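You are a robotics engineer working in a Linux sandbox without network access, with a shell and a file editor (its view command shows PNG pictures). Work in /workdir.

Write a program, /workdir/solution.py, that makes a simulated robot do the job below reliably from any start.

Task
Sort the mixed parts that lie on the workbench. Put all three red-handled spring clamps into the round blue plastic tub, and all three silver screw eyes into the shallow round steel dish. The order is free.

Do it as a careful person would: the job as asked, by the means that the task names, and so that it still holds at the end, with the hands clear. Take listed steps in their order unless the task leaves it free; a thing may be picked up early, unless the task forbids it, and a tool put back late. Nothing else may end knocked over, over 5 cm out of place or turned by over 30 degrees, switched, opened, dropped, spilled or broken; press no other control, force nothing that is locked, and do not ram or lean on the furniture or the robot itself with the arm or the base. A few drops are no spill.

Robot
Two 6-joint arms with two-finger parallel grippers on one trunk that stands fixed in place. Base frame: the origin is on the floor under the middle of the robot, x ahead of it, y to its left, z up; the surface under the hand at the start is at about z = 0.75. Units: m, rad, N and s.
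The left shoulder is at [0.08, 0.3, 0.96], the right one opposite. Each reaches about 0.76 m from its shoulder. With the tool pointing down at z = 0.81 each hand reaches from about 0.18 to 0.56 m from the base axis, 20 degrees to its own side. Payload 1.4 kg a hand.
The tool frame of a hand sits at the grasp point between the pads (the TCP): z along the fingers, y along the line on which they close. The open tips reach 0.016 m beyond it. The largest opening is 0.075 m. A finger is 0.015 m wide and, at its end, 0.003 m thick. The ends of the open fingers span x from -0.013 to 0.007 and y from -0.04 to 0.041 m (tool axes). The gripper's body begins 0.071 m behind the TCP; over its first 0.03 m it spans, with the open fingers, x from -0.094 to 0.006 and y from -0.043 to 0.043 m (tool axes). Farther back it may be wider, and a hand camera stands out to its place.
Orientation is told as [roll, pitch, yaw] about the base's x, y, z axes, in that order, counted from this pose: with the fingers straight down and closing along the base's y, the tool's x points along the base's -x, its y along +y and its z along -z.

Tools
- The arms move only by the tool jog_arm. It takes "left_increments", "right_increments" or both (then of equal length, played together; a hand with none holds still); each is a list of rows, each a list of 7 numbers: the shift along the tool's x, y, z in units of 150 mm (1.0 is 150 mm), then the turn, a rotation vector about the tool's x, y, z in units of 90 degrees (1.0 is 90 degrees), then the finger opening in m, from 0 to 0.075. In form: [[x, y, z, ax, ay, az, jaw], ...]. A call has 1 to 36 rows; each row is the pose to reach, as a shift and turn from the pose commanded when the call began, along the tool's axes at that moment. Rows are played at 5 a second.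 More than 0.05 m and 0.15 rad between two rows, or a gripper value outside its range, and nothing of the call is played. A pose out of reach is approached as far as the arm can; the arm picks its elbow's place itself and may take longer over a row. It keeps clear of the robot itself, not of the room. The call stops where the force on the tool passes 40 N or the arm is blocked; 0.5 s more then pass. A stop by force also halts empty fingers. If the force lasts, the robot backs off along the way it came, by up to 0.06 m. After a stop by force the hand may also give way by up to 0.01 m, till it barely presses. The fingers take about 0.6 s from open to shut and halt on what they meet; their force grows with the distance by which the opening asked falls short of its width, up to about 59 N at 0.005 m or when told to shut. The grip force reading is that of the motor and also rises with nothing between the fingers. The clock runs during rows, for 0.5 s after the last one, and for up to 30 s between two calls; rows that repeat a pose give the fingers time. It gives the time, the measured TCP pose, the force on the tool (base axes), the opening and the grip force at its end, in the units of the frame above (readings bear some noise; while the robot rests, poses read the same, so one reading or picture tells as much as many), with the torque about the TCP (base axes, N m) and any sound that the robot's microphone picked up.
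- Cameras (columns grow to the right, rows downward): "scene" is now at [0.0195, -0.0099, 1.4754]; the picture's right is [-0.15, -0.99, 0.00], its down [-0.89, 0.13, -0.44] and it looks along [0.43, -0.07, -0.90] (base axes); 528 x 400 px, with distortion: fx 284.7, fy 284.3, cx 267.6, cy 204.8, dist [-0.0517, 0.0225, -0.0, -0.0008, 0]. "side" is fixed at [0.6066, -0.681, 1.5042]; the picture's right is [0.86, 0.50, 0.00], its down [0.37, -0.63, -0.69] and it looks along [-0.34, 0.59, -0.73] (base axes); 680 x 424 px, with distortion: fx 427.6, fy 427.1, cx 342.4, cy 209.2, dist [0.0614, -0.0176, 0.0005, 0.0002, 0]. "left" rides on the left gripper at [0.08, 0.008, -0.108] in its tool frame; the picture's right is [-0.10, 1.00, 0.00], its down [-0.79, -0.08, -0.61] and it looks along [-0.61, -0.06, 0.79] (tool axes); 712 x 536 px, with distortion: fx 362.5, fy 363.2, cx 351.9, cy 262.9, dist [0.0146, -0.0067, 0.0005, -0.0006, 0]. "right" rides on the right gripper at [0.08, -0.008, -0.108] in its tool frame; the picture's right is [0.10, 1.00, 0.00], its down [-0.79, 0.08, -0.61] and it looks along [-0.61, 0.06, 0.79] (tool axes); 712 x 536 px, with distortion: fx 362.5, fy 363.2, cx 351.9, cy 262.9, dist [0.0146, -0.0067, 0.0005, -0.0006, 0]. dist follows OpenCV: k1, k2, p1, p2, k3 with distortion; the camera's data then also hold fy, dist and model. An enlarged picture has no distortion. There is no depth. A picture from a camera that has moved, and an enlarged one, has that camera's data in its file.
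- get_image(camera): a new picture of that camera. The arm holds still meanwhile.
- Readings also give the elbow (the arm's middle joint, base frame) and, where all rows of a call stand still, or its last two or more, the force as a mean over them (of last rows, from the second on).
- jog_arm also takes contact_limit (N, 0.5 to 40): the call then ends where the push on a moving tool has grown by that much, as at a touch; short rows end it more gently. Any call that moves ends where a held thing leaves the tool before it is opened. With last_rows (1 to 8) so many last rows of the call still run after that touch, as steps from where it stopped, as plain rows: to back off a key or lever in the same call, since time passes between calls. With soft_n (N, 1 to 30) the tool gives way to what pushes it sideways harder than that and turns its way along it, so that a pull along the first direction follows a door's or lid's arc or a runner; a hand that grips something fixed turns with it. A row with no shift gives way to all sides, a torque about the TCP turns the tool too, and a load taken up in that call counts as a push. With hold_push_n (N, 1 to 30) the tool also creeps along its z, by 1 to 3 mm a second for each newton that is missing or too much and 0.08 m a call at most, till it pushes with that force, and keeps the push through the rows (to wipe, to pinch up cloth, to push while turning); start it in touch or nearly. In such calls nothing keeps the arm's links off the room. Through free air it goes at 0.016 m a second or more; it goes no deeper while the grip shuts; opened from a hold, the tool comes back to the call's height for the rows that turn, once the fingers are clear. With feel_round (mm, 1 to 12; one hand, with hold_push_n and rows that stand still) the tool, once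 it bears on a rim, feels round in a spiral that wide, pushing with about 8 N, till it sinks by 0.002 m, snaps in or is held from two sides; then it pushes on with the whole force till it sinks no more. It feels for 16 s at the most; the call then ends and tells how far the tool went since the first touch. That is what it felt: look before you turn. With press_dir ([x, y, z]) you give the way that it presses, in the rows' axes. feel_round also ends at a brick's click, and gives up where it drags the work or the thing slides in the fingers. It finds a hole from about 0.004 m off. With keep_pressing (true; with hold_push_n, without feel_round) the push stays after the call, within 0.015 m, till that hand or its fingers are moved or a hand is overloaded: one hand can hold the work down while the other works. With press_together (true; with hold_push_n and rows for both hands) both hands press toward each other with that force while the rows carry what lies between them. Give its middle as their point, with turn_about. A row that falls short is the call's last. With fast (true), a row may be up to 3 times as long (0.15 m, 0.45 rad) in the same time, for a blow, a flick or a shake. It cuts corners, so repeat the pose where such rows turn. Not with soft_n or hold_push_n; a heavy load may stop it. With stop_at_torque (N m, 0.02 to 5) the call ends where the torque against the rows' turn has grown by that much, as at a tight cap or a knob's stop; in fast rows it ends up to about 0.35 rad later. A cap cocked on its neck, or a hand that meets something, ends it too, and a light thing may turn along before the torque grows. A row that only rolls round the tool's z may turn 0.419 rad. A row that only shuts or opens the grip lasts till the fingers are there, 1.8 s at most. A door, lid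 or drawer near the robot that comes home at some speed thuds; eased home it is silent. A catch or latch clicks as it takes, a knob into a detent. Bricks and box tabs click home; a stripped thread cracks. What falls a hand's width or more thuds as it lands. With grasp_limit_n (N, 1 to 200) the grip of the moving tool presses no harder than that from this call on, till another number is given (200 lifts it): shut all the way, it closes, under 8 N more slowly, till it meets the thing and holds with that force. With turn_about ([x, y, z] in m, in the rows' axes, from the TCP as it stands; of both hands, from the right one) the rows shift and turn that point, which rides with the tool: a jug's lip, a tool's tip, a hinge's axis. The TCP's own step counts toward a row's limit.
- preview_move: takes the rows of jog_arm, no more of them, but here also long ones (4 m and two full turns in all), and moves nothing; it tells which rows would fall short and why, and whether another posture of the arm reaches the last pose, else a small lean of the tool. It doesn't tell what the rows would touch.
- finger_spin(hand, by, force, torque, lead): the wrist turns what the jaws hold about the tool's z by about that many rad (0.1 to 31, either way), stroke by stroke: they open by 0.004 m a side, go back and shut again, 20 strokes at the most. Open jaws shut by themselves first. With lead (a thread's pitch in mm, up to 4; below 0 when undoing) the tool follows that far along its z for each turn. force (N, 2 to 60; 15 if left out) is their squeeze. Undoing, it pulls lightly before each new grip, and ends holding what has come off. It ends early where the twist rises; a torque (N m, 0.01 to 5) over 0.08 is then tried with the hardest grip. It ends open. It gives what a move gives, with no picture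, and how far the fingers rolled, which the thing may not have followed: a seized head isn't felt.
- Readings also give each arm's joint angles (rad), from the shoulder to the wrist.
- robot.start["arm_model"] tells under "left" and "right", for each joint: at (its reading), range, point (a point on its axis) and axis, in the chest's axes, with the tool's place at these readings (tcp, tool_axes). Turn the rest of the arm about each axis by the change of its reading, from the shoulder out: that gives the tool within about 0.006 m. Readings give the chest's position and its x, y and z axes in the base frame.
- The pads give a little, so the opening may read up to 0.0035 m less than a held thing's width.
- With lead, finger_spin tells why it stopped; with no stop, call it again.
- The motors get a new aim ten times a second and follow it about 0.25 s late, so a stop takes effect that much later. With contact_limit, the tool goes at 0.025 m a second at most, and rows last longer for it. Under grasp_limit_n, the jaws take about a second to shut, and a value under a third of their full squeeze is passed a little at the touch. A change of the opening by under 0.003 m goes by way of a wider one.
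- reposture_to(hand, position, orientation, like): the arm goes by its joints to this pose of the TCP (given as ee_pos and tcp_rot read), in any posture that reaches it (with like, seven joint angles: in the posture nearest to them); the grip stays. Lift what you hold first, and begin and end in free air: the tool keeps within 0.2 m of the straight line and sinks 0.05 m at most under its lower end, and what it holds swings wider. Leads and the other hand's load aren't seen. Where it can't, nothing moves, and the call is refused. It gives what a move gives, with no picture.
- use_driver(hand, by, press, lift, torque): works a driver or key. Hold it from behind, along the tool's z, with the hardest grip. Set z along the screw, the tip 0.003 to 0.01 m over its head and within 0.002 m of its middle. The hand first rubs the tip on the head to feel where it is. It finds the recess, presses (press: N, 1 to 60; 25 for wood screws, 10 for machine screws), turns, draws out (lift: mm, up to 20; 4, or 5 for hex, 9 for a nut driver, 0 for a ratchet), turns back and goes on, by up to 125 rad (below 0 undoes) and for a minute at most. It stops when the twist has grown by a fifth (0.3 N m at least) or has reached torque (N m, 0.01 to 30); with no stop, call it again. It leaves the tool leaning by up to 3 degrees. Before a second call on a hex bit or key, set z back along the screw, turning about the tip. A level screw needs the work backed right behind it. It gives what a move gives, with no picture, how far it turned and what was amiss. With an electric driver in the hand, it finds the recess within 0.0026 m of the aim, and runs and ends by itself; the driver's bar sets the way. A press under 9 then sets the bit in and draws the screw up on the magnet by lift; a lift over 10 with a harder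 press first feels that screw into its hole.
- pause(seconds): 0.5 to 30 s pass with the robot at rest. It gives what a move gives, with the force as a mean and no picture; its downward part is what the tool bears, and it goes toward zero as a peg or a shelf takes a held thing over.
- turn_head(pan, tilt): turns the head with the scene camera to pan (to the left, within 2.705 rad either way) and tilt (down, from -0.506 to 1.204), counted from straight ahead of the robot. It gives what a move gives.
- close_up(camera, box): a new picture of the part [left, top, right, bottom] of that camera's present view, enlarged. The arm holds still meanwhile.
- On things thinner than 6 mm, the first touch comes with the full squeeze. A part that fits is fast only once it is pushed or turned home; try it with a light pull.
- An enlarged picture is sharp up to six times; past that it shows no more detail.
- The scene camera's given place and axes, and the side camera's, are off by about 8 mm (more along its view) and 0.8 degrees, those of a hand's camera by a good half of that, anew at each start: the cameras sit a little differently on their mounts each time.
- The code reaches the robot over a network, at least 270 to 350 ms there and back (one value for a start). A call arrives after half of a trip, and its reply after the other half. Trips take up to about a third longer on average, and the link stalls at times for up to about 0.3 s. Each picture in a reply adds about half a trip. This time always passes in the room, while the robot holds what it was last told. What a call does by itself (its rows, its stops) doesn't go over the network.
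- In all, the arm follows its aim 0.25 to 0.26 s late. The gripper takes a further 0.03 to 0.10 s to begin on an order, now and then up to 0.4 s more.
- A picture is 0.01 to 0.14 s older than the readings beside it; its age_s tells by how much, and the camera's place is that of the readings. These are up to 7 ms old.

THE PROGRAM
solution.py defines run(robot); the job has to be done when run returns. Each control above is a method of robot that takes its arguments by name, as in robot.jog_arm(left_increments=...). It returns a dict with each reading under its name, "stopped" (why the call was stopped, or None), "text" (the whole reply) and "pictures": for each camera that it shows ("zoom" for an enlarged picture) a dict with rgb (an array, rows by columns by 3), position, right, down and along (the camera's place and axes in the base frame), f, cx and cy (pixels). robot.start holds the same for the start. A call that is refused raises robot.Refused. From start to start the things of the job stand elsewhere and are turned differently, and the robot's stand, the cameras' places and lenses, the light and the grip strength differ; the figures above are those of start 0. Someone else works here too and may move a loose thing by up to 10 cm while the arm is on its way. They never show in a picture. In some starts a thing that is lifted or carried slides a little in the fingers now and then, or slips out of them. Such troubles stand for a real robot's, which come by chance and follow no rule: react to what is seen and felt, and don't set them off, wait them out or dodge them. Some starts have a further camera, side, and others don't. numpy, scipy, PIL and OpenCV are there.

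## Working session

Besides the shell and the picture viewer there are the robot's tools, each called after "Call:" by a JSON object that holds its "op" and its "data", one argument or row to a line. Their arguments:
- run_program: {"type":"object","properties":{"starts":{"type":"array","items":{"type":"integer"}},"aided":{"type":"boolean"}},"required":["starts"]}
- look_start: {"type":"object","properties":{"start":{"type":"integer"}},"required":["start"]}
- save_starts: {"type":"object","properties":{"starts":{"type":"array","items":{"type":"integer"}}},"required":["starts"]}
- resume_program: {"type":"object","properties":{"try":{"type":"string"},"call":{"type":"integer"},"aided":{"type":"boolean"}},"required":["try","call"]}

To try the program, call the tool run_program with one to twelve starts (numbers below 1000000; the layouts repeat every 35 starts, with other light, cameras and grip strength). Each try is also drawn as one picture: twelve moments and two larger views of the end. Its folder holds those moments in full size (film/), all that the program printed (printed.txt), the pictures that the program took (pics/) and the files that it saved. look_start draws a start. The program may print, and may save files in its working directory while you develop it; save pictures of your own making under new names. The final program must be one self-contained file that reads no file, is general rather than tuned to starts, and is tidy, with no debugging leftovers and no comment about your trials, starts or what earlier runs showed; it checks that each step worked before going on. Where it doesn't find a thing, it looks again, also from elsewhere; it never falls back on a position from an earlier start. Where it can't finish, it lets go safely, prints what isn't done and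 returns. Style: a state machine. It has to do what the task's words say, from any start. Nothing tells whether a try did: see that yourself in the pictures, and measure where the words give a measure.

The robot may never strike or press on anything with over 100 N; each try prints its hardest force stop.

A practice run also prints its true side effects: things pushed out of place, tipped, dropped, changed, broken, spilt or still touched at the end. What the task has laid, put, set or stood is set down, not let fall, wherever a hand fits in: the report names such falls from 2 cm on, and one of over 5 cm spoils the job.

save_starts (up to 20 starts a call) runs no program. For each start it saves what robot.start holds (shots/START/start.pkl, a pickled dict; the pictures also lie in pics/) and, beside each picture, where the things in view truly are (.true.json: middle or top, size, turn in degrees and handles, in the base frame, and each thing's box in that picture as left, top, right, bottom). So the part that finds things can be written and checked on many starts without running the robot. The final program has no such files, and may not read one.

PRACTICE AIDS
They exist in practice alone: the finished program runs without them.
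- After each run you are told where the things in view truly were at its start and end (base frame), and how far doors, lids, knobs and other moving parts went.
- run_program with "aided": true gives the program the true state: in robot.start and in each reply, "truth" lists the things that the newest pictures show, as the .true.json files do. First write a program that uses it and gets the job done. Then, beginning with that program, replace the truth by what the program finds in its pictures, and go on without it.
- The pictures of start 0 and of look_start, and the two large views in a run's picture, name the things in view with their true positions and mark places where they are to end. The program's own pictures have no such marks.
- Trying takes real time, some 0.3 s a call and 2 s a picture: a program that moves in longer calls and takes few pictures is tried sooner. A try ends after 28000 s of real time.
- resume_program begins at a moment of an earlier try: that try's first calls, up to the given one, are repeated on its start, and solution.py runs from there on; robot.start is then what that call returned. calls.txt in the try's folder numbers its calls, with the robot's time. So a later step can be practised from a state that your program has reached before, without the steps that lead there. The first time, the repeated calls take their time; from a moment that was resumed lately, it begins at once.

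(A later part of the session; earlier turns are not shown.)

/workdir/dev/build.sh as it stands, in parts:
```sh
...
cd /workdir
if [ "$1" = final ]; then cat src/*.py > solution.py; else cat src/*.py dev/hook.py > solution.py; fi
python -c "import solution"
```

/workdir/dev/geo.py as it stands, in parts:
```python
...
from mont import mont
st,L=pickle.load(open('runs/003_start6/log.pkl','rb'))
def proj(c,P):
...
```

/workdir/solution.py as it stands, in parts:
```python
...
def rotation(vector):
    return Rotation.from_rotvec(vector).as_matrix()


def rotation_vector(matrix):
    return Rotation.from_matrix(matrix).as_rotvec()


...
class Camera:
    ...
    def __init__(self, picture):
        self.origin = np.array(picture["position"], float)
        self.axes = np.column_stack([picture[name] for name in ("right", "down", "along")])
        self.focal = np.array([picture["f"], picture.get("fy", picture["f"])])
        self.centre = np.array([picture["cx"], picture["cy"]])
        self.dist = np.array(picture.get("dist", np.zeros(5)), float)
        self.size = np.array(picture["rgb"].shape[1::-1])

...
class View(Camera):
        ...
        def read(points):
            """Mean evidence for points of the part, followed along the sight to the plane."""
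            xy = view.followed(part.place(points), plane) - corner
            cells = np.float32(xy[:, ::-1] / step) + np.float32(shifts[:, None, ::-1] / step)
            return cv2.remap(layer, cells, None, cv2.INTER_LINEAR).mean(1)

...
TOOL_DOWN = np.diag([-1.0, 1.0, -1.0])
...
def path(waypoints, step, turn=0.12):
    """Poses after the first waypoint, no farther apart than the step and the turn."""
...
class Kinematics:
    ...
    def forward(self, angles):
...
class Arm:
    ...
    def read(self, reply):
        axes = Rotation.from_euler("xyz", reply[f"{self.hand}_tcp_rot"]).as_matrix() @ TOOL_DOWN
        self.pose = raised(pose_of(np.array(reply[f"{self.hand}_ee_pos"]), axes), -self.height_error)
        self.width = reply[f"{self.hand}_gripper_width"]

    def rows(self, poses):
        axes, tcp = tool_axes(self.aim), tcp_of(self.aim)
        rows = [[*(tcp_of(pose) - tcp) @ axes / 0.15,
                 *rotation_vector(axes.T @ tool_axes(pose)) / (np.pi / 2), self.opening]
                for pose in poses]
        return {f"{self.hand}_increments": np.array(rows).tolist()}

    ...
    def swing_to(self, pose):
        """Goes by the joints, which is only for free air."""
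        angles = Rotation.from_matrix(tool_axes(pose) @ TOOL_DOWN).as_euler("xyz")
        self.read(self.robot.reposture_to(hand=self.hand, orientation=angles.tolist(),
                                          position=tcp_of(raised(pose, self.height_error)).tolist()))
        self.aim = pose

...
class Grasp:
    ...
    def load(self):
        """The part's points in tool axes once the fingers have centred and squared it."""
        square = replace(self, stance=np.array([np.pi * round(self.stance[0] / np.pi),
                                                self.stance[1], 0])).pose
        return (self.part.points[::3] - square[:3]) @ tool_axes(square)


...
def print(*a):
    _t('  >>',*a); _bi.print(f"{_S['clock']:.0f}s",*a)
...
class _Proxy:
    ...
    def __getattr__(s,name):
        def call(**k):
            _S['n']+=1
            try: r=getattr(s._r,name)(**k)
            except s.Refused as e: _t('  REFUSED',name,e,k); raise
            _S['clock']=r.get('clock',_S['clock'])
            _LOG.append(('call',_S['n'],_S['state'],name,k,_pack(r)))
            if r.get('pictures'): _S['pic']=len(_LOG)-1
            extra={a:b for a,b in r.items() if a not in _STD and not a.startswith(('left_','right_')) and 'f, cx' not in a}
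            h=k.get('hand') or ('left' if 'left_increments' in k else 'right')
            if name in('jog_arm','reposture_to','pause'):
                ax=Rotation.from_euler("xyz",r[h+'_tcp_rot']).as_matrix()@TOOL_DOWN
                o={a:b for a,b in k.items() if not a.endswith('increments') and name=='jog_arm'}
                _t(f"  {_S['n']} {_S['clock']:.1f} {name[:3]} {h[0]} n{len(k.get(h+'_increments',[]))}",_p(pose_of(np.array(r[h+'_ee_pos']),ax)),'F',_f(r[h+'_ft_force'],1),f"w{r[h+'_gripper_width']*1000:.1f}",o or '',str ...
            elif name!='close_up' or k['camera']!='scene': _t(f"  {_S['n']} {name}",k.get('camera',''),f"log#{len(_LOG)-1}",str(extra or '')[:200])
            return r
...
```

Call:
{"op": "run_program", "data": {
  "starts": [1,10],
  "aided": true
}}

```text
start 1: the program ran to its end; ended at 2254 s after 1212 calls; force stops 0; side effects: eye was dropped, not set down; eye was dropped, not set down; screw eye was let fall 10 cm into its place; screw eye was let fall 10 cm into its place; picture: runs/007_start1/film.png
truly, at the start (base frame, m): spring clamp middle [0.466, -0.099, 0.756], turned 94.0 degrees; nut tub middle [0.559, -0.155, 0.792], turned -107.0 degrees; spring clamp middle [0.571, -0.396, 0.756], turned 51.0 degrees; spring clamp middle [0.514, -0.312, 0.756], turned 153.0 degrees; screw eye middle [0.465, 0.304, 0.753], turned -85.0 degrees; steel parts dish middle [0.543, 0.086, 0.771], turned -10.0 degrees; screw eye middle [0.379, 0.026, 0.753], turned 9.0 degrees; screw eye middle [0.553, 0.225, 0.753], turned 7.0 degrees; clamp lever middle [0.481, -0.097, 0.756], turned to -0.0 degrees (shut 0.0, open 27.0); clamp lever middle [0.52, -0.297, 0.756], turned to -0.0 degrees (shut 0.0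, open 27.0); clamp lever middle [0.584, -0.406, 0.756], turned to -0.0 degrees (shut 0.0, open 27.0)
truly, at the end (base frame, m): spring clamp middle [0.466, -0.03, 0.756], turned -24.0 degrees; nut tub middle [0.559, -0.155, 0.792], turned -107.0 degrees; spring clamp middle [0.571, -0.396, 0.756], turned 51.0 degrees; spring clamp middle [0.428, 0.09, 0.756], turned -163.0 degrees; screw eye middle [0.399, 0.015, 0.753], turned -43.0 degrees; steel parts dish middle [0.543, 0.086, 0.771], turned -10.0 degrees; screw eye middle [0.412, -0.065, 0.753], turned -46.0 degrees; screw eye middle [0.553, 0.225, 0.753], turned 7.0 degrees
truly, parts that move: clamp lever turns from 0 (shut) to 27 (open) degrees: -0 at the start, -0 to -0 on the way, -0 at the end; clamp lever turns from 0 (shut) to 27 (open) degrees: -0 at the start, -0 to -0 on the way, -0 at the end; clamp lever turns from 0 (shut) to 27 (open) degrees: -0 at the start, -0 to -0 on the way, -0 at the end; clamp lever turns from 0 (shut) to 27 (open) degrees: -0 at the start, -0 to -0 on the way, -0 at the end; clamp lever turns from 0 (shut) to 27 (open) degrees: -0 at the start, -0 to -0 on the way, -0 at the end; clamp lever turns from 0 (shut) to 27 (open) degrees: -0 at the start, -0 to -0 on the way, -0 at the end; clamp lever turns from 0 (shut) to 27 (open) degrees: 25.6 at the start, 25.6 to 25.6 on the way, 25.6 at the end; clamp lever turns from 0 (shut) to 27 (open) degrees: 25.7 at the start, 25.7 to 25.7 on the way, 25.7 at the end
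1s screw eye: the hand met something on the way down
1038s screw eye: it met something on the way down
1048s screw eye: it met something on the way down
1060s screw eye: it met something on the way down
1071s screw eye: it met something on the way down
1083s screw eye: it met something on the way down
1096s screw eye: it met something on the way down
1129s screw eye: the hand met something on the way down
1165s screw eye: the hand met something on the way down
1198s screw eye: the hand met something on the way down
1230s screw eye: the hand met something on the way down
1296s screw eye: the fingers didn't come to stand astride it
1326s screw eye: the hand met something on the way down
1359s spring clamp: the hand met something on the way down
1391s screw eye: the hand met something on the way down
1423s spring clamp: the hand met something on the way down
1492s spring clamp: it met something on the way down
1506s spring clamp: it met something on the way down
1516s spring clamp: it met something on the way down
1527s spring clamp: it met something on the way down
1537s spring clamp: it met something on the way down
1624s spring clamp: it met something on the way down
1636s spring clamp: it met something on the way down
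1648s spring clamp: it met something on the way down
1658s spring clamp: it met something on the way down
1676s spring clamp: it met something on the way down
1687s spring clamp: it met something on the way down
1722s spring clamp: the hand met something on the way down
1750s spring clamp: the hand met something on the way down
1784s screw eye: the hand met something on the way down
1819s screw eye: the hand met something on the way down
1849s screw eye: the hand met something on the way down
1883s spring clamp: the hand met something on the way down
1915s spring clamp: the hand met something on the way down
1947s spring clamp: the hand met something on the way down
1974s spring clamp: the hand met something on the way down
2006s spring clamp: the hand met something on the way down
2035s spring clamp: the hand met something on the way down
2071s spring clamp: the hand met something on the way down
2106s spring clamp: the hand met something on the way down
2134s spring clamp: the hand met something on the way down
2191s spring clamp: the hand met something on the way down
2230s spring clamp: the hand met something on the way down
2254s 0 of 3 spring clamps are in the tub
2254s 0 of 3 screw eyes are in the dish
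clock 2254 real 3522 calls 1212

start 10: the program ran to its end; ended at 2154 s after 1313 calls; force stops 0; side effects: eye was dropped, not set down; screw eye was let fall 12 cm into its place; picture: runs/007_start10/film.png
truly, at the start (base frame, m): spring clamp middle [0.365, -0.229, 0.756], turned -32.0 degrees; nut tub middle [0.487, -0.067, 0.792], turned -38.0 degrees; spring clamp middle [0.574, -0.216, 0.756], turned -162.0 degrees; spring clamp middle [0.464, -0.202, 0.756], turned -174.0 degrees; screw eye middle [0.492, 0.222, 0.753], turned -155.0 degrees; steel parts dish middle [0.53, 0.1, 0.771], turned -90.0 degrees; screw eye middle [0.405, 0.202, 0.753], turned -81.0 degrees; screw eye middle [0.421, 0.324, 0.753], turned 144.0 degrees; clamp lever middle [0.357, -0.243, 0.756], turned to -0.0 degrees (shut 0.0, open 27.0); clamp lever middle [0.461, -0.187, 0.756], turned to -0.0 degrees (shut 0.0, open 27.0); clamp lever middle [0.569, -0.201, 0.756], turned to -0.0 degrees (shut 0.0, open 27.0)
truly, at the end (base frame, m): spring clamp middle [0.401, 0.044, 0.756], turned 45.0 degrees; nut tub middle [0.482, -0.024, 0.792], turned -49.0 degrees; spring clamp middle [0.574, -0.216, 0.756], turned -162.0 degrees; spring clamp middle [0.516, -0.181, 0.756], turned 37.0 degrees; screw eye middle [0.554, 0.103, 0.767], turned 148.0 degrees; steel parts dish middle [0.53, 0.101, 0.771], turned -91.0 degrees; screw eye middle [0.399, 0.114, 0.753], turned -34.0 degrees; screw eye middle [0.425, -0.122, 0.753], turned 136.0 degrees
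truly, parts that move: clamp lever turns from 0 (shut) to 27 (open) degrees: -0 at the start, -0 to -0 on the way, -0 at the end; clamp lever turns from 0 (shut) to 27 (open) degrees: -0 at the start, -0 to 27 on the way, 27 at the end; clamp lever turns from 0 (shut) to 27 (open) degrees: -0 at the start, -0 to -0 on the way, -0 at the end; clamp lever turns from 0 (shut) to 27 (open) degrees: 27 at the start, 27 to 27 on the way, 27 at the end; clamp lever turns from 0 (shut) to 27 (open) degrees: 27 at the start, 27 to 27 on the way, 27 at the end; clamp lever turns from 0 (shut) to 27 (open) degrees: 27 at the start, 27 to 27 on the way, 27 at the end; clamp lever turns from 0 (shut) to 27 (open) degrees: 27 at the start, 27 to 27 on the way, 27 at the end; clamp lever turns from 0 (shut) to 27 (open) degrees: 27 at the start, 27 to 27 on the way, 27 at the end
2s spring clamp: it met something on the way down
1040s screw eye: it met something on the way down
1048s screw eye: it met something on the way down
1060s screw eye: it met something on the way down
1066s screw eye: it met something on the way down
1076s screw eye: it met something on the way down
1156s spring clamp: the fingers didn't come to stand astride it
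1188s screw eye: the hand met something on the way down
1242s screw eye: it met something on the way down
1250s screw eye: it met something on the way down
1260s screw eye: it met something on the way down
1270s screw eye: it met something on the way down
1279s screw eye: it met something on the way down
1361s screw eye: it met something on the way down
1370s screw eye: it met something on the way down
1381s screw eye: it met something on the way down
1393s screw eye: it met something on the way down
1402s screw eye: it met something on the way down
1488s screw eye: it met something on the way down
1499s screw eye: it met something on the way down
1509s screw eye: it met something on the way down
1523s screw eye: it met something on the way down
1536s screw eye: it met something on the way down
1582s spring clamp: the hand met something on the way down
1627s screw eye: it met something on the way down
1636s screw eye: it met something on the way down
1646s screw eye: it met something on the way down
1658s screw eye: it met something on the way down
1667s screw eye: it met something on the way down
1742s screw eye: it met something on the way down
1751s screw eye: it met something on the way down
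1764s screw eye: it met something on the way down
1772s screw eye: it met something on the way down
1785s screw eye: it met something on the way down
1836s screw eye: the hand met something on the way down
1916s screw eye 1 is in the dish
1980s screw eye: it met something on the way down
1994s screw eye: it met something on the way down
2008s screw eye: it met something on the way down
2020s screw eye: it met something on the way down
2031s screw eye: it met something on the way down
2102s spring clamp: it met something on the way down
2111s spring clamp: it met something on the way down
2122s spring clamp: it met something on the way down
2130s spring clamp: it met something on the way down
2138s spring clamp: it met something on the way down
2145s spring clamp: it met something on the way down
2153s 0 of 3 spring clamps are in the tub
2153s 1 of 3 screw eyes are in the dish
clock 2153 real 3562 calls 1313
```

```bash
cd /workdir; head -130 runs/007_start1/trace.txt | cut -c1-260
```

```text
== survey t=0 
  1 3.6 jog r n7 [321 -298 941]/0.01 0.11 0.00 F [0 -1 1] w74.7   {"right joints allow a turn about the tool's z of": [2.094, -2.094]}
  2 5.5 rep r n0 [129 -549 979]/-1.30 -0.00 -0.00 F [-0 5 -3] w74.7   
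  3 8.2 jog l n8 [319 301 944]/0.00 0.11 0.01 F [-0 -1 2] w75.1   {"left joints allow a turn about the tool's z of": [2.094, -2.094]}
  4 10.1 rep l n0 [130 550 980]/1.30 0.01 0.01 F [-1 -4 -2] w75.1   
  5 turn_head  log#5 
  6 get_image scene log#6 
     find_vessel ('tub', '[556 -156 854]') 0.1s
     find_vessel ('dish', '[541 82 812]') 0.1s
     find_parts clamp[594 -413]y0.86 s0.93 clamp[527 -313]y2.65 s0.72 clamp[486 -101]y1.65 s0.72 0.7s
     find_parts w eye[475 308]y-1.49 s1.18 w eye[565 226]y0.12 s1.18 w eye[387 24]y0.15 s1.17 w eye[698 588]y2.94 s0.56 w eye[631 559]y-1.72 s0.50 2.1s
== choose t=12 
     plan_grasp ('r', 'w eye[387 24]y0.15 s1.17', ('[399 26 750]/0.15 0.10 0.00', [0.0, 0.1, 0.0], 0.036, np.float64(0.12))) 0.3s
     plan_release ('[546 99 763]/0.69 0.70 0.00', np.float64(0.45)) 2.9s
     plan_grasp ('l', 'w eye[387 24]y0.15 s1.17', ('[399 26 750]/0.15 0.10 0.00', [0.0, 0.1, 0.0], 0.036, np.float64(0.15))) 0.2s
     plan_release ('[580 94 763]/-0.38 0.46 0.00', np.float64(0.18)) 0.4s
== approach t=12 left pose [130 550 980]/1.30 0.01 0.01 aim [130 550 980]/1.30 0.00 0.00 herr 0.0
  10 27.7 rep l n0 [322 300 939]/0.01 0.10 -0.00 F [0 1 -0] w75.1   
  11 preview_move  log#15 {'every row is in reach': ''}
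  12 31.1 jog l n10 [388 25 879]/0.15 0.10 -0.01 F [1 0 0] w75.1   {"left joints allow a turn about the tool's z of": [2.967, -1.222]}
  13 get_image left log#17 
     find_vessel ('tub', None) 0.0s
     find_vessel ('dish', '[529 88 802]') 0.0s
     find_parts w eye[380 14]y0.23 s1.17 0.2s
     find_vessel ('tub', None) 0.0s
     find_vessel ('dish', '[529 88 802]') 0.0s
     plan_grasp ('l', 'w eye[380 14]y0.23 s1.17', ('[391 17 750]/0.23 0.10 0.00', [0.0, 0.1, 0.0], 0.036, np.float64(0.21))) 0.3s
== descend t=31 left pose [387 24 879]/0.15 0.10 -0.01 aim [387 24 875]/0.15 0.10 0.00 herr 0.0
  14 33.8 jog l n1 [381 13 879]/0.23 0.10 -0.01 F [-0 0 1] w35.9   {"left joints allow a turn about the tool's z of": [3.142, -1.047]}
  15 38.9 jog l n20 [389 16 781]/0.22 0.10 -0.00 F [-2 0 1] w35.9 {'contact_limit': 8}  {"left joints allow a turn about the tool's z of": [2.967, -1.047]}
  16 get_image left log#25 
     find_parts w eye[378 19]y0.23 s1.06 0.1s
  17 40.8 jog l n1 [389 22 778]/0.22 0.10 0.00 F [1 -1 1] w35.9   {"left joints allow a turn about the tool's z of": [2.967, -1.047]}
  18 42.6 jog l n12 [388 21 767]/0.22 0.10 0.00 F [-0 -0 1] w35.9 {'contact_limit': 5} stopped in row 5 (left hand): the force on the tool changed by as much {"left joints allow a turn about the tool's z of": [2.967, -1.047], 'stopped in row 5 (left hand)': "t
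  19 44.9 jog l n10 [394 17 753]/0.22 0.11 -0.01 F [0 0 1] w35.9 {'contact_limit': 5} stopped in row 7 (left hand): the force on the tool changed by as much {"left joints allow a turn about the tool's z of": [2.967, -1.047], 'stopped in row 7 (left hand)': "th
  20 46.5 jog l n7 [393 19 753]/0.22 0.11 -0.01 F [-4 3 2] w35.9 {'contact_limit': 5} stopped in row 4 (left hand): the force on the tool changed by as much {"left joints allow a turn about the tool's z of": [2.967, -1.047], 'stopped in row 4 (left hand)': "th
  21 get_image left log#31 
     find_parts w eye[377 19]y0.23 s1.05 0.1s
== grip t=46 left pose [392 19 750]/0.22 0.11 -0.01 aim [390 24 750]/0.22 0.10 0.01 herr 2.8
  22 48.8 jog l n2 [393 18 753]/0.22 0.11 -0.01 F [-0 0 0] w4.4   {"left joints allow a turn about the tool's z of": [2.967, -1.047]}
  23 51.0 jog l n6 [389 21 870]/0.22 0.10 0.00 F [-0 1 -3] w4.4   {"left joints allow a turn about the tool's z of": [2.967, -1.047]}
== carry t=51 left pose [389 21 867]/0.22 0.10 0.00 aim [390 24 875]/0.22 0.10 0.01 herr 2.8
     plan_release ('[565 100 763]/-0.38 0.46 0.00', np.float64(0.18)) 0.3s
  24 54.0 jog l n9 [561 97 883]/-0.37 0.48 -0.01 F [-5 2 -1] w4.4   {"left joints allow a turn about the tool's z of": [2.094, -2.094]}
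  25 get_image left log#36 
     find_vessel ('dish', '[549 73 792]') 0.0s
     plan_release ('[573 82 763]/-0.40 0.46 0.00', np.float64(0.18)) 2.0s
== lower t=54 left pose [562 97 880]/-0.37 0.48 -0.01 aim [565 100 875]/-0.38 0.46 0.00 herr 3.2
  26 57.8 jog l n1 [576 81 885]/-0.39 0.49 -0.01 F [-14 5 -2] w4.4   {"left joints allow a turn about the tool's z of": [2.094, -2.094]}
  27 58.9 jog l n1 [570 82 869]/-0.40 0.47 -0.01 F [9 -4 1] w4.4   {"left joints allow a turn about the tool's z of": [2.094, -2.094]}
  28 60.1 jog l n1 [573 81 882]/-0.40 0.48 -0.01 F [-11 5 -2] w4.4   {"left joints allow a turn about the tool's z of": [2.094, -2.094]}
  29 61.4 jog l n20 [573 82 881]/-0.40 0.48 -0.01 F [-2 0 0] w4.4 {'contact_limit': 5} stopped in row 2 (left hand): the force on the tool changed by as much {"left joints allow a turn about the tool's z of": [2.094, -2.094], 'stopped in row 2 (left hand)': "t
  30 62.7 jog l n20 [573 81 881]/-0.40 0.48 -0.01 F [-3 1 -0] w4.4 {'contact_limit': 5} stopped in row 2 (left hand): the force on the tool changed by as much {"left joints allow a turn about the tool's z of": [2.094, -2.094], 'stopped in row 2 (left hand)': "
  >> screw eye: it met something on the way down
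== carry t=63 left pose [573 81 877]/-0.40 0.48 -0.01 aim [572 83 878]/-0.40 0.46 0.00 herr 3.2
     plan_release ('[573 82 763]/-0.40 0.46 0.00', np.float64(0.18)) 1.4s
  31 65.3 jog l n1 [573 81 881]/-0.40 0.48 -0.01 F [-3 1 -0] w4.4   {"left joints allow a turn about the tool's z of": [2.094, -2.094]}
  32 get_image left log#44 
     find_vessel ('dish', '[547 70 791]') 0.0s
     plan_release ('[571 79 763]/-0.41 0.46 0.00', np.float64(0.18)) 1.4s
== lower t=65 left pose [573 81 879]/-0.40 0.48 -0.01 aim [573 82 876]/-0.40 0.46 0.00 herr 2.4
  33 68.5 jog l n1 [572 76 881]/-0.41 0.48 -0.01 F [7 -3 2] w4.4   {"left joints allow a turn about the tool's z of": [2.094, -2.094]}
  34 69.6 jog l n1 [569 79 873]/-0.41 0.47 -0.01 F [7 -3 1] w4.4   {"left joints allow a turn about the tool's z of": [2.094, -2.094]}
  35 70.7 jog l n1 [571 79 876]/-0.41 0.48 -0.01 F [-5 1 -2] w4.4   {"left joints allow a turn about the tool's z of": [2.094, -2.094]}
  36 72.4 jog l n19 [573 78 873]/-0.41 0.48 -0.01 F [-0 -0 1] w4.4 {'contact_limit': 5} stopped in row 4 (left hand): the force on the tool changed by as much {"left joints allow a turn about the tool's z of": [2.094, -2.094], 'stopped in row 4 (left hand)': "
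  37 73.7 jog l n18 [573 78 873]/-0.41 0.49 -0.01 F [1 0 1] w4.4 {'contact_limit': 5} stopped in row 2 (left hand): the force on the tool changed by as much {"left joints allow a turn about the tool's z of": [2.094, -2.094], 'stopped in row 2 (left hand)': "th
  >> screw eye: it met something on the way down
== carry t=74 left pose [573 78 871]/-0.41 0.49 -0.01 aim [572 81 871]/-0.41 0.46 0.00 herr 2.4
     plan_release ('[571 79 763]/-0.41 0.46 0.00', np.float64(0.18)) 1.3s
  38 76.3 jog l n1 [573 76 881]/-0.41 0.49 -0.01 F [-9 4 -2] w4.4   {"left joints allow a turn about the tool's z of": [2.094, -2.094]}
  39 get_image left log#52 
     find_vessel ('dish', '[547 70 791]') 0.0s
     plan_release ('[570 79 763]/-0.41 0.46 0.00', np.float64(0.18)) 2.1s
== lower t=76 left pose [573 76 880]/-0.41 0.49 -0.01 aim [571 79 876]/-0.41 0.46 0.00 herr 1.6
  40 80.1 jog l n1 [572 76 879]/-0.41 0.48 -0.01 F [-5 3 -0] w4.4   {"left joints allow a turn about the tool's z of": [2.094, -2.094]}
  41 81.3 jog l n1 [569 78 871]/-0.41 0.47 -0.01 F [5 -2 -0] w4.4   {"left joints allow a turn about the tool's z of": [2.094, -2.094]}
  42 82.4 jog l n1 [570 78 878]/-0.41 0.47 -0.01 F [-4 1 -2] w4.4   {"left joints allow a turn about the tool's z of": [2.094, -2.094]}
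  43 84.0 jog l n19 [570 78 870]/-0.41 0.47 -0.01 F [-8 3 -3] w4.4 {'contact_limit': 5} stopped in row 4 (left hand): the force on the tool changed by as much {"left joints allow a turn about the tool's z of": [2.094, -2.094], 'stopped in row 4 (left hand)': "
  44 85.6 jog l n17 [570 78 867]/-0.41 0.47 -0.01 F [-6 3 -2] w4.4 {'contact_limit': 5} stopped in row 3 (left hand): the force on the tool changed by as much {"left joints allow a turn about the tool's z of": [2.094, -2.094], 'stopped in row 3 (left hand)': "
  45 87.1 jog l n16 [571 79 865]/-0.41 0.47 -0.01 F [-2 0 -2] w4.4 {'contact_limit': 5} stopped in row 3 (left hand): the force on the tool changed by as much {"left joints allow a turn about the tool's z of": [2.094, -2.094], 'stopped in row 3 (left hand)': "
  >> screw eye: it met something on the way down
  46 88.2 jog l n1 [571 78 875]/-0.41 0.48 -0.01 F [-4 1 -1] w4.4   {"left joints allow a turn about the tool's z of": [2.094, -2.094]}
== carry t=88 left pose [571 78 874]/-0.41 0.48 -0.01 aim [571 82 875]/-0.41 0.46 0.00 herr 1.6
     plan_release ('[570 79 763]/-0.41 0.46 0.00', np.float64(0.18)) 2.0s
  47 91.3 jog l n1 [571 76 877]/-0.41 0.48 -0.01 F [-12 6 -4] w4.4   {"left joints allow a turn about the tool's z of": [2.094, -2.094]}
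  48 get_image left log#62 
     find_vessel ('dish', '[547 70 792]') 0.0s
     plan_release ('[571 79 763]/-0.41 0.46 0.00', np.float64(0.18)) 1.9s
== lower t=91 left pose [571 76 876]/-0.41 0.48 -0.01 aim [570 79 875]/-0.41 0.46 0.00 herr 1.7
  49 94.9 jog l n1 [571 75 878]/-0.41 0.48 -0.01 F [-4 2 -2] w4.4   {"left joints allow a turn about the tool's z of": [2.094, -2.094]}
  50 96.0 jog l n1 [571 76 878]/-0.41 0.48 -0.01 F [6 -2 1] w4.4   {"left joints allow a turn about the tool's z of": [2.094, -2.094]}
  51 97.2 jog l n1 [568 80 870]/-0.41 0.46 -0.01 F [6 -4 -0] w4.4   {"left joints allow a turn about the tool's z of": [2.094, -2.094]}
  52 98.2 jog l n1 [571 78 882]/-0.41 0.48 -0.01 F [-5 1 -2] w4.4   {"left joints allow a turn about the tool's z of": [2.094, -2.094]}
  53 99.4 jog l n1 [571 79 878]/-0.41 0.48 -0.01 F [5 -2 1] w4.4   {"left joints allow a turn about the tool's z of": [2.094, -2.094]}
  54 100.8 jog l n19 [570 79 871]/-0.41 0.47 -0.01 F [-4 1 -2] w4.4 {'contact_limit': 5} stopped in row 3 (left hand): the force on the tool changed by as much {"left joints allow a turn about the tool's z of": [2.094, -2.094], 'stopped in row 3 (left hand)': 
  55 102.2 jog l n18 [569 80 865]/-0.41 0.46 -0.01 F [-5 2 -3] w4.4 {'contact_limit': 5} stopped in row 3 (left hand): the force on the tool changed by as much {"left joints allow a turn about the tool's z of": [2.094, -2.094], 'stopped in row 3 (left hand)': 
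  56 103.8 jog l n17 [570 80 865]/-0.41 0.47 -0.01 F [3 -2 -0] w4.4 {'contact_limit': 5} stopped in row 3 (left hand): the force on the tool changed by as much {"left joints allow a turn about the tool's z of": [2.094, -2.094], 'stopped in row 3 (left hand)': 
  >> screw eye: it met something on the way down
  57 105.0 jog l n1 [569 81 872]/-0.41 0.46 -0.01 F [-11 4 -4] w4.4   {"left joints allow a turn about the tool's z of": [2.094, -2.094]}
== carry t=105 left pose [569 81 871]/-0.41 0.46 -0.01 aim [571 85 875]/-0.41 0.46 0.00 herr 1.7
     plan_release ('[571 79 763]/-0.41 0.46 0.00', np.float64(0.18)) 0.4s
  58 106.4 jog l n1 [570 77 878]/-0.41 0.47 -0.01 F [-6 3 -2] w4.4   {"left joints allow a turn about the tool's z of": [2.094, -2.094]}
  59 get_image left log#74 
     find_vessel ('dish', '[547 71 792]') 0.0s
     plan_release ('[571 79 763]/-0.41 0.46 0.00', np.float64(0.18)) 0.4s
== lower t=106 left pose [570 77 877]/-0.41 0.48 -0.01 aim [571 79 875]/-0.41 0.46 0.00 herr 1.7
  60 108.7 jog l n1 [571 77 880]/-0.41 0.48 -0.01 F [-7 3 -2] w4.4   {"left joints allow a turn about the tool's z of": [2.094, -2.094]}
  61 109.8 jog l n1 [571 78 880]/-0.41 0.48 -0.01 F [2 -1 -0] w4.4   {"left joints allow a turn about the tool's z of": [2.094, -2.094]}
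  62 111.1 jog l n20 [571 78 879]/-0.41 0.48 -0.01 F [-1 0 -1] w4.4 {'contact_limit': 5} stopped in row 2 (left hand): the force on the tool changed by as much {"left joints allow a turn about the tool's z of": [2.094, -2.094], 'stopped in row 2 (left hand)': 
  63 112.5 jog l n20 [570 78 875]/-0.41 0.47 -0.01 F [-2 1 -2] w4.4 {'contact_limit': 5} stopped in row 2 (left hand): the force on the tool changed by as much {"left joints allow a turn about the tool's z of": [2.094, -2.094], 'stopped in row 2 (left hand)': 
  64 113.7 jog l n20 [570 78 875]/-0.41 0.47 -0.01 F [-2 1 -1] w4.4 {'contact_limit': 5} stopped in row 2 (left hand): the force on the tool changed by as much {"left joints allow a turn about the tool's z of": [2.094, -2.094], 'stopped in row 2 (left hand)': 
  >> screw eye: it met something on the way down
== set_aside t=114 left pose [570 78 873]/-0.41 0.47 -0.01 aim [571 82 873]/-0.41 0.46 0.00 herr 1.7
     plan_release ('[405 70 750]/-0.59 0.10 0.00', np.float64(0.67)) 1.5s
  65 117.4 jog l n6 [407 66 870]/-0.59 0.11 -0.00 F [5 -3 2] w4.4   {"left joints allow a turn about the tool's z of": [2.094, -2.094]}
== lower t=117 left pose [407 66 868]/-0.59 0.11 -0.00 aim [405 70 875]/-0.59 0.10 0.00 herr 1.7
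  66 118.5 jog l n1 [407 67 870]/-0.59 0.11 -0.00 F [5 -4 0] w4.4   {"left joints allow a turn about the tool's z of": [2.094, -2.094]}
  67 119.7 jog l n1 [405 68 877]/-0.59 0.11 -0.00 F [5 -4 -0] w4.4   {"left joints allow a turn about the tool's z of": [2.094, -2.094]}
  68 121.0 jog l n1 [403 70 876]/-0.59 0.11 -0.00 F [4 -3 0] w4.4   {"left joints allow a turn about the tool's z of": [2.094, -2.094]}
  69 122.2 jog l n1 [403 71 876]/-0.59 0.11 -0.00 F [-2 0 -1] w4.4   {"left joints allow a turn about the tool's z of": [2.094, -2.094]}
  70 123.5 jog l n1 [405 70 878]/-0.59 0.11 -0.00 F [-7 4 -2] w4.4   {"left joints allow a turn about the tool's z of": [2.094, -2.094]}
  71 125.0 jog l n20 [405 69 877]/-0.59 0.11 0.00 F [-0 1 -1] w4.4 {'contact_limit': 5} stopped in row 2 (left hand): the force on the tool changed by as much {"left joints allow a turn about the tool's z of": [2.094, -2.094], 'stopped in row 2 (left hand)': "
  72 127.7 jog l n19 [405 70 847]/-0.59 0.11 -0.00 F [-0 -0 -2] w4.4 {'contact_limit': 5} stopped in row 9 (left hand): the force on the tool changed by as much {"left joints allow a turn about the tool's z of": [2.094, -2.094], 'stopped in row 9 (left hand)':
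  73 129.2 jog l n12 [407 69 846]/-0.59 0.11 0.00 F [-0 0 1] w4.4 {'contact_limit': 5} stopped in row 3 (left hand): the force on the tool changed by as much {"left joints allow a turn about the tool's z of": [2.094, -2.094], 'stopped in row 3 (left hand)': "t
  >> screw eye: it met something on the way down
== let_go t=129 left pose [407 69 844]/-0.59 0.11 0.00 aim [407 74 845]/-0.59 0.10 0.00 herr 1.7
  74 130.7 jog l n2 [407 70 846]/-0.59 0.11 0.00 F [-0 -0 0] w31.7   {"left joints allow a turn about the tool's z of": [2.094, -2.094], 'heard': 'thud'}
  75 132.0 jog l n2 [405 72 868]/-0.59 0.09 -0.00 F [1 1 -3] w31.7   {"left joints allow a turn about the tool's z of": [2.094, -2.094]}
  76 133.5 jog l n2 [405 71 868]/-0.59 0.09 0.00 F [-1 0 -1] w0.0   {"left joints allow a turn about the tool's z of": [2.094, -2.094]}
== survey t=134 left pose [405 71 866]/-0.59 0.09 0.00 aim [407 74 875]/-0.59 0.10 0.00 herr 1.7
```

```bash
cd /workdir
cat > dev/fr.py <<'E'
import sys,pickle; sys.path.insert(0,'dev')
import glob
exec(compile(''.join(open(f).read() for f in sorted(glob.glob('src/*.py'))),'solution.py','exec'))
np.set_printoptions(linewidth=200,suppress=True)
L=pickle.load(open(sys.argv[1]+'/log.pkl','rb')); st=L[0][1]
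K={h:Kinematics(st,h) for h in('left','right')}
def ik(k,q,tcp,R):
    q=q[None].copy(); tip0=tcp+.016*R[:,2]
    for _ in range(10):
        tip,tool,piv,ax=k.forward(q); e=np.c_[tip0-tip,.2*rotation_vector(R@tool.swapaxes(1,2))]
        J=np.concatenate([np.cross(ax,tip[:,None]-piv),.2*ax],2)[0].T; q+=np.linalg.solve(J,e[0])
    return q[0],J
cmd={}; prev={}
for e in L[1:]:
    if e[0]!='call': continue
    _,n,state,name,k,r=e
    if n>int(sys.argv[3]): break
    if name=='reposture_to':
        h=k['hand']; cmd[h]=(np.array(k['position']),Rotation.from_euler('xyz',k['orientation']).as_matrix()@TOOL_DOWN)
    elif name=='jog_arm':
        h='left' if 'left_increments' in k else 'right'
        if h not in cmd: continue
        row=np.array(k[h+'_increments'][-1]); p,R=cmd[h]
        cmd[h]=(p+R@row[:3]*.15,R@rotation(row[3:6]*np.pi/2))
        if r['stopped']: del cmd[h]; print(n,'stop',r['stopped']); continue
    else: continue
    q=np.delete(np.array(r[h+'_joint angles']),2)
    pm=np.array(r[h+'_ee_pos']); Rm=Rotation.from_euler('xyz',r[h+'_tcp_rot']).as_matrix()@TOOL_DOWN
    qm,J=ik(K[h],q,pm,Rm); qc,_=ik(K[h],q,*cmd[h]); J[3:]/=.2
    pq=prev.get(h,(qm,qc)); prev[h]=(qm,qc)
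    if n>=int(sys.argv[2]): print(n,name[:3],h[0],len(k.get(h+'_increments',[])),'err mm',((pm-cmd[h][0])*1e3).round(),'dq cmd',((qc-pq[1])*1e3).round()[:4],'dq meas',((qm-pq[0])*1e3).round()[:4],'q err',((qm-qc)*1e3).round(),'F',r[h+'_ft_force'])
E
python dev/fr.py runs/007_start1 1 130 | cut -c1-220; python - <<'E'
import pickle
L=pickle.load(open('/workdir/runs/007_start1/log.pkl','rb'))
for e in L:
    if e[0]=='call' and e[1] in (18,20,29): print({k:v for k,v in e[5].items() if not k.startswith(('right','chest'))})
E
```

```text
2 rep r 0 err mm [-1.  1. -1.] dq cmd [0. 0. 0. 0.] dq meas [0. 0. 0. 0.] q err [ 1. -4.  8. -3.  5.  0.] F [-0.2, 5.1, -2.9]
4 rep l 0 err mm [ 0. -0. -0.] dq cmd [0. 0. 0. 0.] dq meas [0. 0. 0. 0.] q err [ 6. -5.  5. -5.  7.  3.] F [-0.6, -4.4, -2.3]
10 rep l 0 err mm [ 2.  0. -1.] dq cmd [1298.  -94.  248. -254.] dq meas [1289.  -82.  237. -248.] q err [-3.  8. -6.  0. -2.  8.] F [0.3, 0.8, -0.1]
12 jog l 10 err mm [1. 1. 4.] dq cmd [ 659.  668. -653.   16.] dq meas [ 657.  652. -648.   17.] q err [-5. -8. -1.  1. -6. -5.] F [0.6, 0.1, 0.4]
14 jog l 1 err mm [ 2. -1.  4.] dq cmd [25. -4.  6.  5.] dq meas [27.  2. -3.  7.] q err [ -2.  -3. -10.   3.  -4.  -0.] F [-0.4, 0.3, 1.3]
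15 jog l 20 err mm [-0. -3.  5.] dq cmd [ -20.  144.  155. -291.] dq meas [ -13.  130.  172. -298.] q err [  4. -16.   7.  -5.  -3.   1.] F [-1.8, 0.0, 1.3]
17 jog l 1 err mm [-1. -2.  2.] dq cmd [-11. -11.  20. -10.] dq meas [-12.   0.  15.  -6.] q err [ 3. -5.  2. -1. -4.  0.] F [1.4, -1.4, 0.6]
18 stop stopped in row 5 (left hand): the force on the tool changed by as much as was asked; the commanded pose now lies on the row's line, as far along as the tool got
78 rep l 0 err mm [ 1.  0. -1.] dq cmd [-1951.  -703.   217.   540.] dq meas [-1949.  -703.   224.   530.] q err [  5.  -5.   9. -10.   5.   4.] F [0.5, -2.0, -2.3]
82 rep l 0 err mm [ 1. -1. -1.] dq cmd [1298.  -95.  249. -254.] dq meas [1295.  -80.  234. -243.] q err [ 1. 10. -6.  0. -3.  3.] F [4.2, 0.3, 1.6]
84 jog l 9 err mm [0. 2. 2.] dq cmd [ 556.  623. -578.  -45.] dq meas [ 551.  598. -555.  -57.] q err [ -4. -15.  17. -12.   5.   6.] F [-3.0, 0.2, -1.2]
86 jog l 2 err mm [ 1.  1. -3.] dq cmd [  28. -197.  306. -229.] dq meas [  28. -167.  280. -212.] q err [ -4.  15.  -9.   5.  -4. -10.] F [6.5, -3.4, 0.2]
87 jog l 20 err mm [1. 0. 4.] dq cmd [   3.  219.   42. -272.] dq meas [   5.  191.   56. -277.] q err [ -2. -13.   5.  -0.  -2.  -1.] F [1.3, -0.3, 0.4]
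89 jog l 1 err mm [ 2. -2.  6.] dq cmd [ -3.   4.  27. -31.] dq meas [ -1.   5.  19. -30.] q err [ -1. -13.  -3.   1.  -1.   1.] F [3.6, -2.3, 1.3]
90 jog l 1 err mm [ 0. -1.  2.] dq cmd [ 0. -9. 15. -7.] dq meas [ 2. -1. 20. -9.] q err [ 0. -5.  2. -2. -2.  1.] F [3.4, -2.4, -0.3]
91 jog l 1 err mm [-1.  0.  2.] dq cmd [ -1.   8. -14.   6.] dq meas [-1.  2. -4.  1.] q err [  1. -11.  12.  -6.  -2.   2.] F [-6.8, 4.2, 0.9]
92 jog l 1 err mm [-0. -1.  3.] dq cmd [ -0.   6. -10.   4.] dq meas [ -0.   4. -11.   2.] q err [  1. -13.  11.  -8.  -1.   2.] F [-3.9, 2.0, 0.3]
93 stop stopped in row 8 (left hand): the force on the tool changed by as much as was asked; the commanded pose now lies on the row's line, as far along as the tool got
115 rep l 0 err mm [ 0. -1. -1.] dq cmd [-1881.  -558.   -46.   836.] dq meas [-1880.  -551.   -48.   840.] q err [ 2. -5. 10. -4.  0.  2.] F [-0.2, -6.3, -3.9]
119 rep l 0 err mm [ 2. -1. -1.] dq cmd [1298.  -96.  250. -254.] dq meas [1296.  -77.  228. -246.] q err [ -1.  14. -12.   4.  -3.   6.] F [5.0, 1.1, 2.2]
121 jog l 13 err mm [0. 0. 3.] dq cmd [  41.  569. -492.   10.] dq meas [  42.  543. -473.    0.] q err [  1. -11.   6.  -6.   3.   7.] F [5.8, -0.4, 1.8]
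123 jog l 1 err mm [-2.  0. -5.] dq cmd [ 10. -37.  58. -30.] dq meas [  9.  -7.  46. -15.] q err [ 0. 18. -6. 10.  1. -3.] F [4.9, -0.1, -0.1]
124 jog l 19 err mm [2. 1. 6.] dq cmd [  30.  112.  193. -330.] dq meas [  27.   84.  189. -329.] q err [ -3. -10.  -9.  11.   1.  -7.] F [0.6, -0.1, 1.9]
126 jog l 1 err mm [2. 2. 5.] dq cmd [  1.   1.  52. -53.] dq meas [ -0.   2.  53. -53.] q err [-4. -8. -8. 10.  0. -9.] F [0.7, 0.0, 2.1]
127 stop stopped in row 9 (left hand): the force on the tool changed by as much as was asked; the commanded pose now lies on the row's line, as far along as the tool got
{'stopped': "stopped in row 5 (left hand): the force on the tool changed by as much as was asked; the commanded pose now lies on the row's line, as far along as the tool got", 'clock': 42.6, 'left_ee_pos': [0.3867, 0.0209, 0.7832], 'left_tcp_rot': [0.004, -0.098, 0.22], 'left_ft_force': [-0.1, -0.1, 1.3], 'left_torque': [0.04, 0.03, -0.05], 'left_gripper_width': 0.0359, 'left_gripper_force': 0.1, 'left_joint angles': [0.658, 0.836, 0.0, 1.428, 0.819, 1.648, 0.876], 'left_elbow': [0.2339, 0.1689, 1.1364], "left joints allow a turn about the tool's z of": [2.967, -1.047], 'head pan, tilt': [0.002, 1.051], 'stopped in row 5 (left hand)': "the force on the tool changed by as much as was asked; the commanded pose now lies on the row's line, as far along as the tool got", 'truth': [{'name': 'spring clamp', 'centre': [0.466, -0.099, 0.756], 'size': [0.051, 0.017, 0.012], 'yaw': 94.0, 'tilt': 0, 'foot_top_z': [0.75, 0.762]}, {'name': 'nut tub', 'centre': [0.559, -0.155, 0.792], 'size': [0.113, 0.113, 0.085], 'yaw': -107.0, 'tilt': 0, 'foot_top_z': [0.75, 0.835]}, {'name': 'spring clamp', 'centre': [0.571, -0.396, 0.756], 'size': [0.051, 0.017, 0.012], 'yaw': 51.0, 'tilt': 0, 'foot_top_z':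 [0.75, 0.762]}, {'name': 'spring clamp', 'centre': [0.514, -0.312, 0.756], 'size': [0.051, 0.017, 0.012], 'yaw': 153.0, 'tilt': 0, 'foot_top_z': [0.75, 0.762]}, {'name': 'screw eye', 'centre': [0.465, 0.304, 0.753], 'size': [0.085, 0.036, 0.009], 'yaw': -85.0, 'tilt': 0, 'foot_top_z': [0.749, 0.758]}, {'name': 'steel parts dish', 'centre': [0.543, 0.086, 0.771], 'size': [0.15, 0.146, 0.042], 'yaw': -10.0, 'tilt': 0, 'foot_top_z': [0.75, 0.792]}, {'name': 'screw eye', 'centre': [0.379, 0.026, 0.753], 'size': [0.085, 0.036, 0.009], 'yaw': 9.0, 'tilt': 0, 'foot_top_z': [0.749, 0.758]}, {'name': 'screw eye', 'centre': [0.553, 0.225, 0.753], 'size': [0.085, 0.036, 0.009], 'yaw': 7.0, 'tilt': 0, 'foot_top_z': [0.749, 0.758]}, {'name': 'clamp lever', 'centre': [0.481, -0.097, 0.756], 'handles': [[0.491, -0.116, 0.756]], 'moves': 'turns', 'axis': [0.0, 0.0, -1.0], 'pivot': [0.474, -0.095, 0.756], 'now': -0.0, 'shut_open': [0.0, 27.0]}, {'name': 'clamp lever', 'centre': [0.52, -0.297, 0.756], 'handles': [[0.541, -0.299, 0.756]], 'moves': 'turns', 'axis': [0.0, 0.0, -1.0], 'pivot': [0.514, -0.303, 0.756], 'now': -0.0, 'shut_open': [0.0, 27.0]}, {'name': 'clamp tray', 'centre': [0.662, 0.36, 0.766], 'size': [0.14, 0.1, 0.032], 'yaw': -90.0, 'tilt': 0, 'foot_top_z': [0.75, 0.782]}], 'pictures': {}}
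{'stopped': "stopped in row 4 (left hand): the force on the tool changed by as much as was asked; the commanded pose now lies on the row's line, as far along as the tool got", 'clock': 46.5, 'left_ee_pos': [0.391, 0.0185, 0.7687], 'left_tcp_rot': [-0.009, -0.106, 0.223], 'left_ft_force': [-4.4, 3.1, 1.8], 'left_torque': [0.01, 0.01, -0.01], 'left_gripper_width': 0.0359, 'left_gripper_force': 0.1, 'left_joint angles': [0.656, 0.866, 0.0, 1.435, 0.766, 1.648, 0.876], 'left_elbow': [0.2344, 0.1657, 1.1319], "left joints allow a turn about the tool's z of": [2.967, -1.047], 'head pan, tilt': [0.002, 1.051], 'stopped in row 4 (left hand)': "the force on the tool changed by as much as was asked; the commanded pose now lies on the row's line, as far along as the tool got", 'truth': [{'name': 'spring clamp', 'centre': [0.466, -0.099, 0.756], 'size': [0.051, 0.017, 0.012], 'yaw': 94.0, 'tilt': 0, 'foot_top_z': [0.75, 0.762]}, {'name': 'nut tub', 'centre': [0.559, -0.155, 0.792], 'size': [0.113, 0.113, 0.085], 'yaw': -107.0, 'tilt': 0, 'foot_top_z': [0.75, 0.835]}, {'name': 'spring clamp', 'centre': [0.571, -0.396, 0.756], 'size': [0.051, 0.017, 0.012], 'yaw': 51.0, 'tilt': 0, 'foot_top_z': [0.75, 0.762]}, {'name': 'spring clamp', 'centre': [0.514, -0.312, 0.756], 'size': [0.051, 0.017, 0.012], 'yaw': 153.0, 'tilt': 0, 'foot_top_z': [0.75, 0.762]}, {'name': 'screw eye', 'centre': [0.465, 0.304, 0.753], 'size': [0.085, 0.036, 0.009], 'yaw': -85.0, 'tilt': 0, 'foot_top_z': [0.749, 0.758]}, {'name': 'steel parts dish', 'centre': [0.543, 0.086, 0.771], 'size': [0.15, 0.146, 0.042], 'yaw': -10.0, 'tilt': 0, 'foot_top_z': [0.75, 0.792]}, {'name': 'screw eye', 'centre': [0.379, 0.026, 0.753], 'size': [0.085, 0.036, 0.009], 'yaw': 9.0, 'tilt': 0, 'foot_top_z': [0.749, 0.758]}, {'name': 'screw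 eye', 'centre': [0.553, 0.225, 0.753], 'size': [0.085, 0.036, 0.009], 'yaw': 7.0, 'tilt': 0, 'foot_top_z': [0.749, 0.758]}, {'name': 'clamp lever', 'centre': [0.481, -0.097, 0.756], 'handles': [[0.491, -0.116, 0.756]], 'moves': 'turns', 'axis': [0.0, 0.0, -1.0], 'pivot': [0.474, -0.095, 0.756], 'now': -0.0, 'shut_open': [0.0, 27.0]}, {'name': 'clamp lever', 'centre': [0.52, -0.297, 0.756], 'handles': [[0.541, -0.299, 0.756]], 'moves': 'turns', 'axis': [0.0, 0.0, -1.0], 'pivot': [0.514, -0.303, 0.756], 'now': -0.0, 'shut_open': [0.0, 27.0]}, {'name': 'clamp tray', 'centre': [0.662, 0.36, 0.766], 'size': [0.14, 0.1, 0.032], 'yaw': -90.0, 'tilt': 0, 'foot_top_z': [0.75, 0.782]}, {'name': 'foam pad', 'centre': [0.835, -0.042, 0.77], 'corners': [[1.034, -0.297, 0.77], [1.03, 0.214, 0.771], [0.636, 0.212, 0.771], [0.638, -0.299, 0.771]], 'top_z': 0.79}], 'pictures': {}}
{'stopped': "stopped in row 2 (left hand): the force on the tool changed by as much as was asked; the commanded pose now lies on the row's line, as far along as the tool got", 'clock': 61.4, 'left_ee_pos': [0.5663, 0.085, 0.8949], 'left_tcp_rot': [-0.009, -0.48, -0.393], 'left_ft_force': [-2.2, 0.0, 0.1], 'left_torque': [-0.01, -0.02, 0.04], 'left_gripper_width': 0.0044, 'left_gripper_force': 57.3, 'left_joint angles': [0.4, 0.895, 0.0, 0.902, 0.864, 1.566, 0.005], 'left_elbow': [0.2674, 0.2115, 1.1277], "left joints allow a turn about the tool's z of": [2.094, -2.094], 'head pan, tilt': [0.002, 1.051], 'stopped in row 2 (left hand)': "the force on the tool changed by as much as was asked; the commanded pose now lies on the row's line, as far along as the tool got", 'truth': [{'name': 'spring clamp', 'centre': [0.466, -0.099, 0.756], 'size': [0.051, 0.017, 0.012], 'yaw': 94.0, 'tilt': 0, 'foot_top_z': [0.75, 0.762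]}, {'name': 'nut tub', 'centre': [0.559, -0.155, 0.792], 'size': [0.113, 0.113, 0.085], 'yaw': -107.0, 'tilt': 0, 'foot_top_z': [0.75, 0.835]}, {'name': 'spring clamp', 'centre': [0.571, -0.396, 0.756], 'size': [0.051, 0.017, 0.012], 'yaw': 51.0, 'tilt': 0, 'foot_top_z': [0.75, 0.762]}, {'name': 'spring clamp', 'centre': [0.514, -0.312, 0.756], 'size': [0.051, 0.017, 0.012], 'yaw': 153.0, 'tilt': 0, 'foot_top_z': [0.75, 0.762]}, {'name': 'screw eye', 'centre': [0.465, 0.304, 0.753], 'size': [0.085, 0.036, 0.009], 'yaw': -85.0, 'tilt': 0, 'foot_top_z': [0.749, 0.758]}, {'name': 'steel parts dish', 'centre': [0.543, 0.086, 0.771], 'size': [0.15, 0.146, 0.042], 'yaw': -10.0, 'tilt': 0, 'foot_top_z': [0.75, 0.792]}, {'name': 'screw eye', 'centre': [0.561, 0.092, 0.873], 'size': [0.085, 0.036, 0.009], 'yaw': -26.0, 'tilt': 20, 'foot_top_z': [0.855, 0.892]}, {'name': 'screw eye', 'centre': [0.553, 0.225, 0.753], 'size': [0.085, 0.036, 0.009], 'yaw': 7.0, 'tilt': 0, 'foot_top_z': [0.749, 0.758]}, {'name': 'clamp lever', 'centre': [0.481, -0.097, 0.756], 'handles': [[0.491, -0.116, 0.756]], 'moves': 'turns', 'axis': [0.0, 0.0, -1.0], 'pivot': [0.474, -0.095, 0.756], 'now': -0.0, 'shut_open': [0.0, 27.0]}, {'name': 'clamp tray', 'centre': [0.662, 0.36, 0.766], 'size': [0.14, 0.1, 0.032], 'yaw': -90.0, 'tilt': 0, 'foot_top_z': [0.75, 0.782]}, {'name': 'foam pad', 'centre': [0.835, -0.042, 0.77], 'corners': [[1.034, -0.297, 0.77], [1.03, 0.214, 0.771], [0.636, 0.212, 0.771], [0.638, -0.299, 0.771]], 'top_z': 0.79}, {'name': 'clamp lever', 'centre': [0.52, -0.297, 0.756], 'handles': [[0.541, -0.299, 0.756]], 'moves': 'turns', 'axis': [0.0, 0.0, -1.0], 'pivot': [0.514, -0.303, 0.756], 'now': -0.0, 'shut_open': [0.0, 27.0]}], 'pictures': {}}
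```

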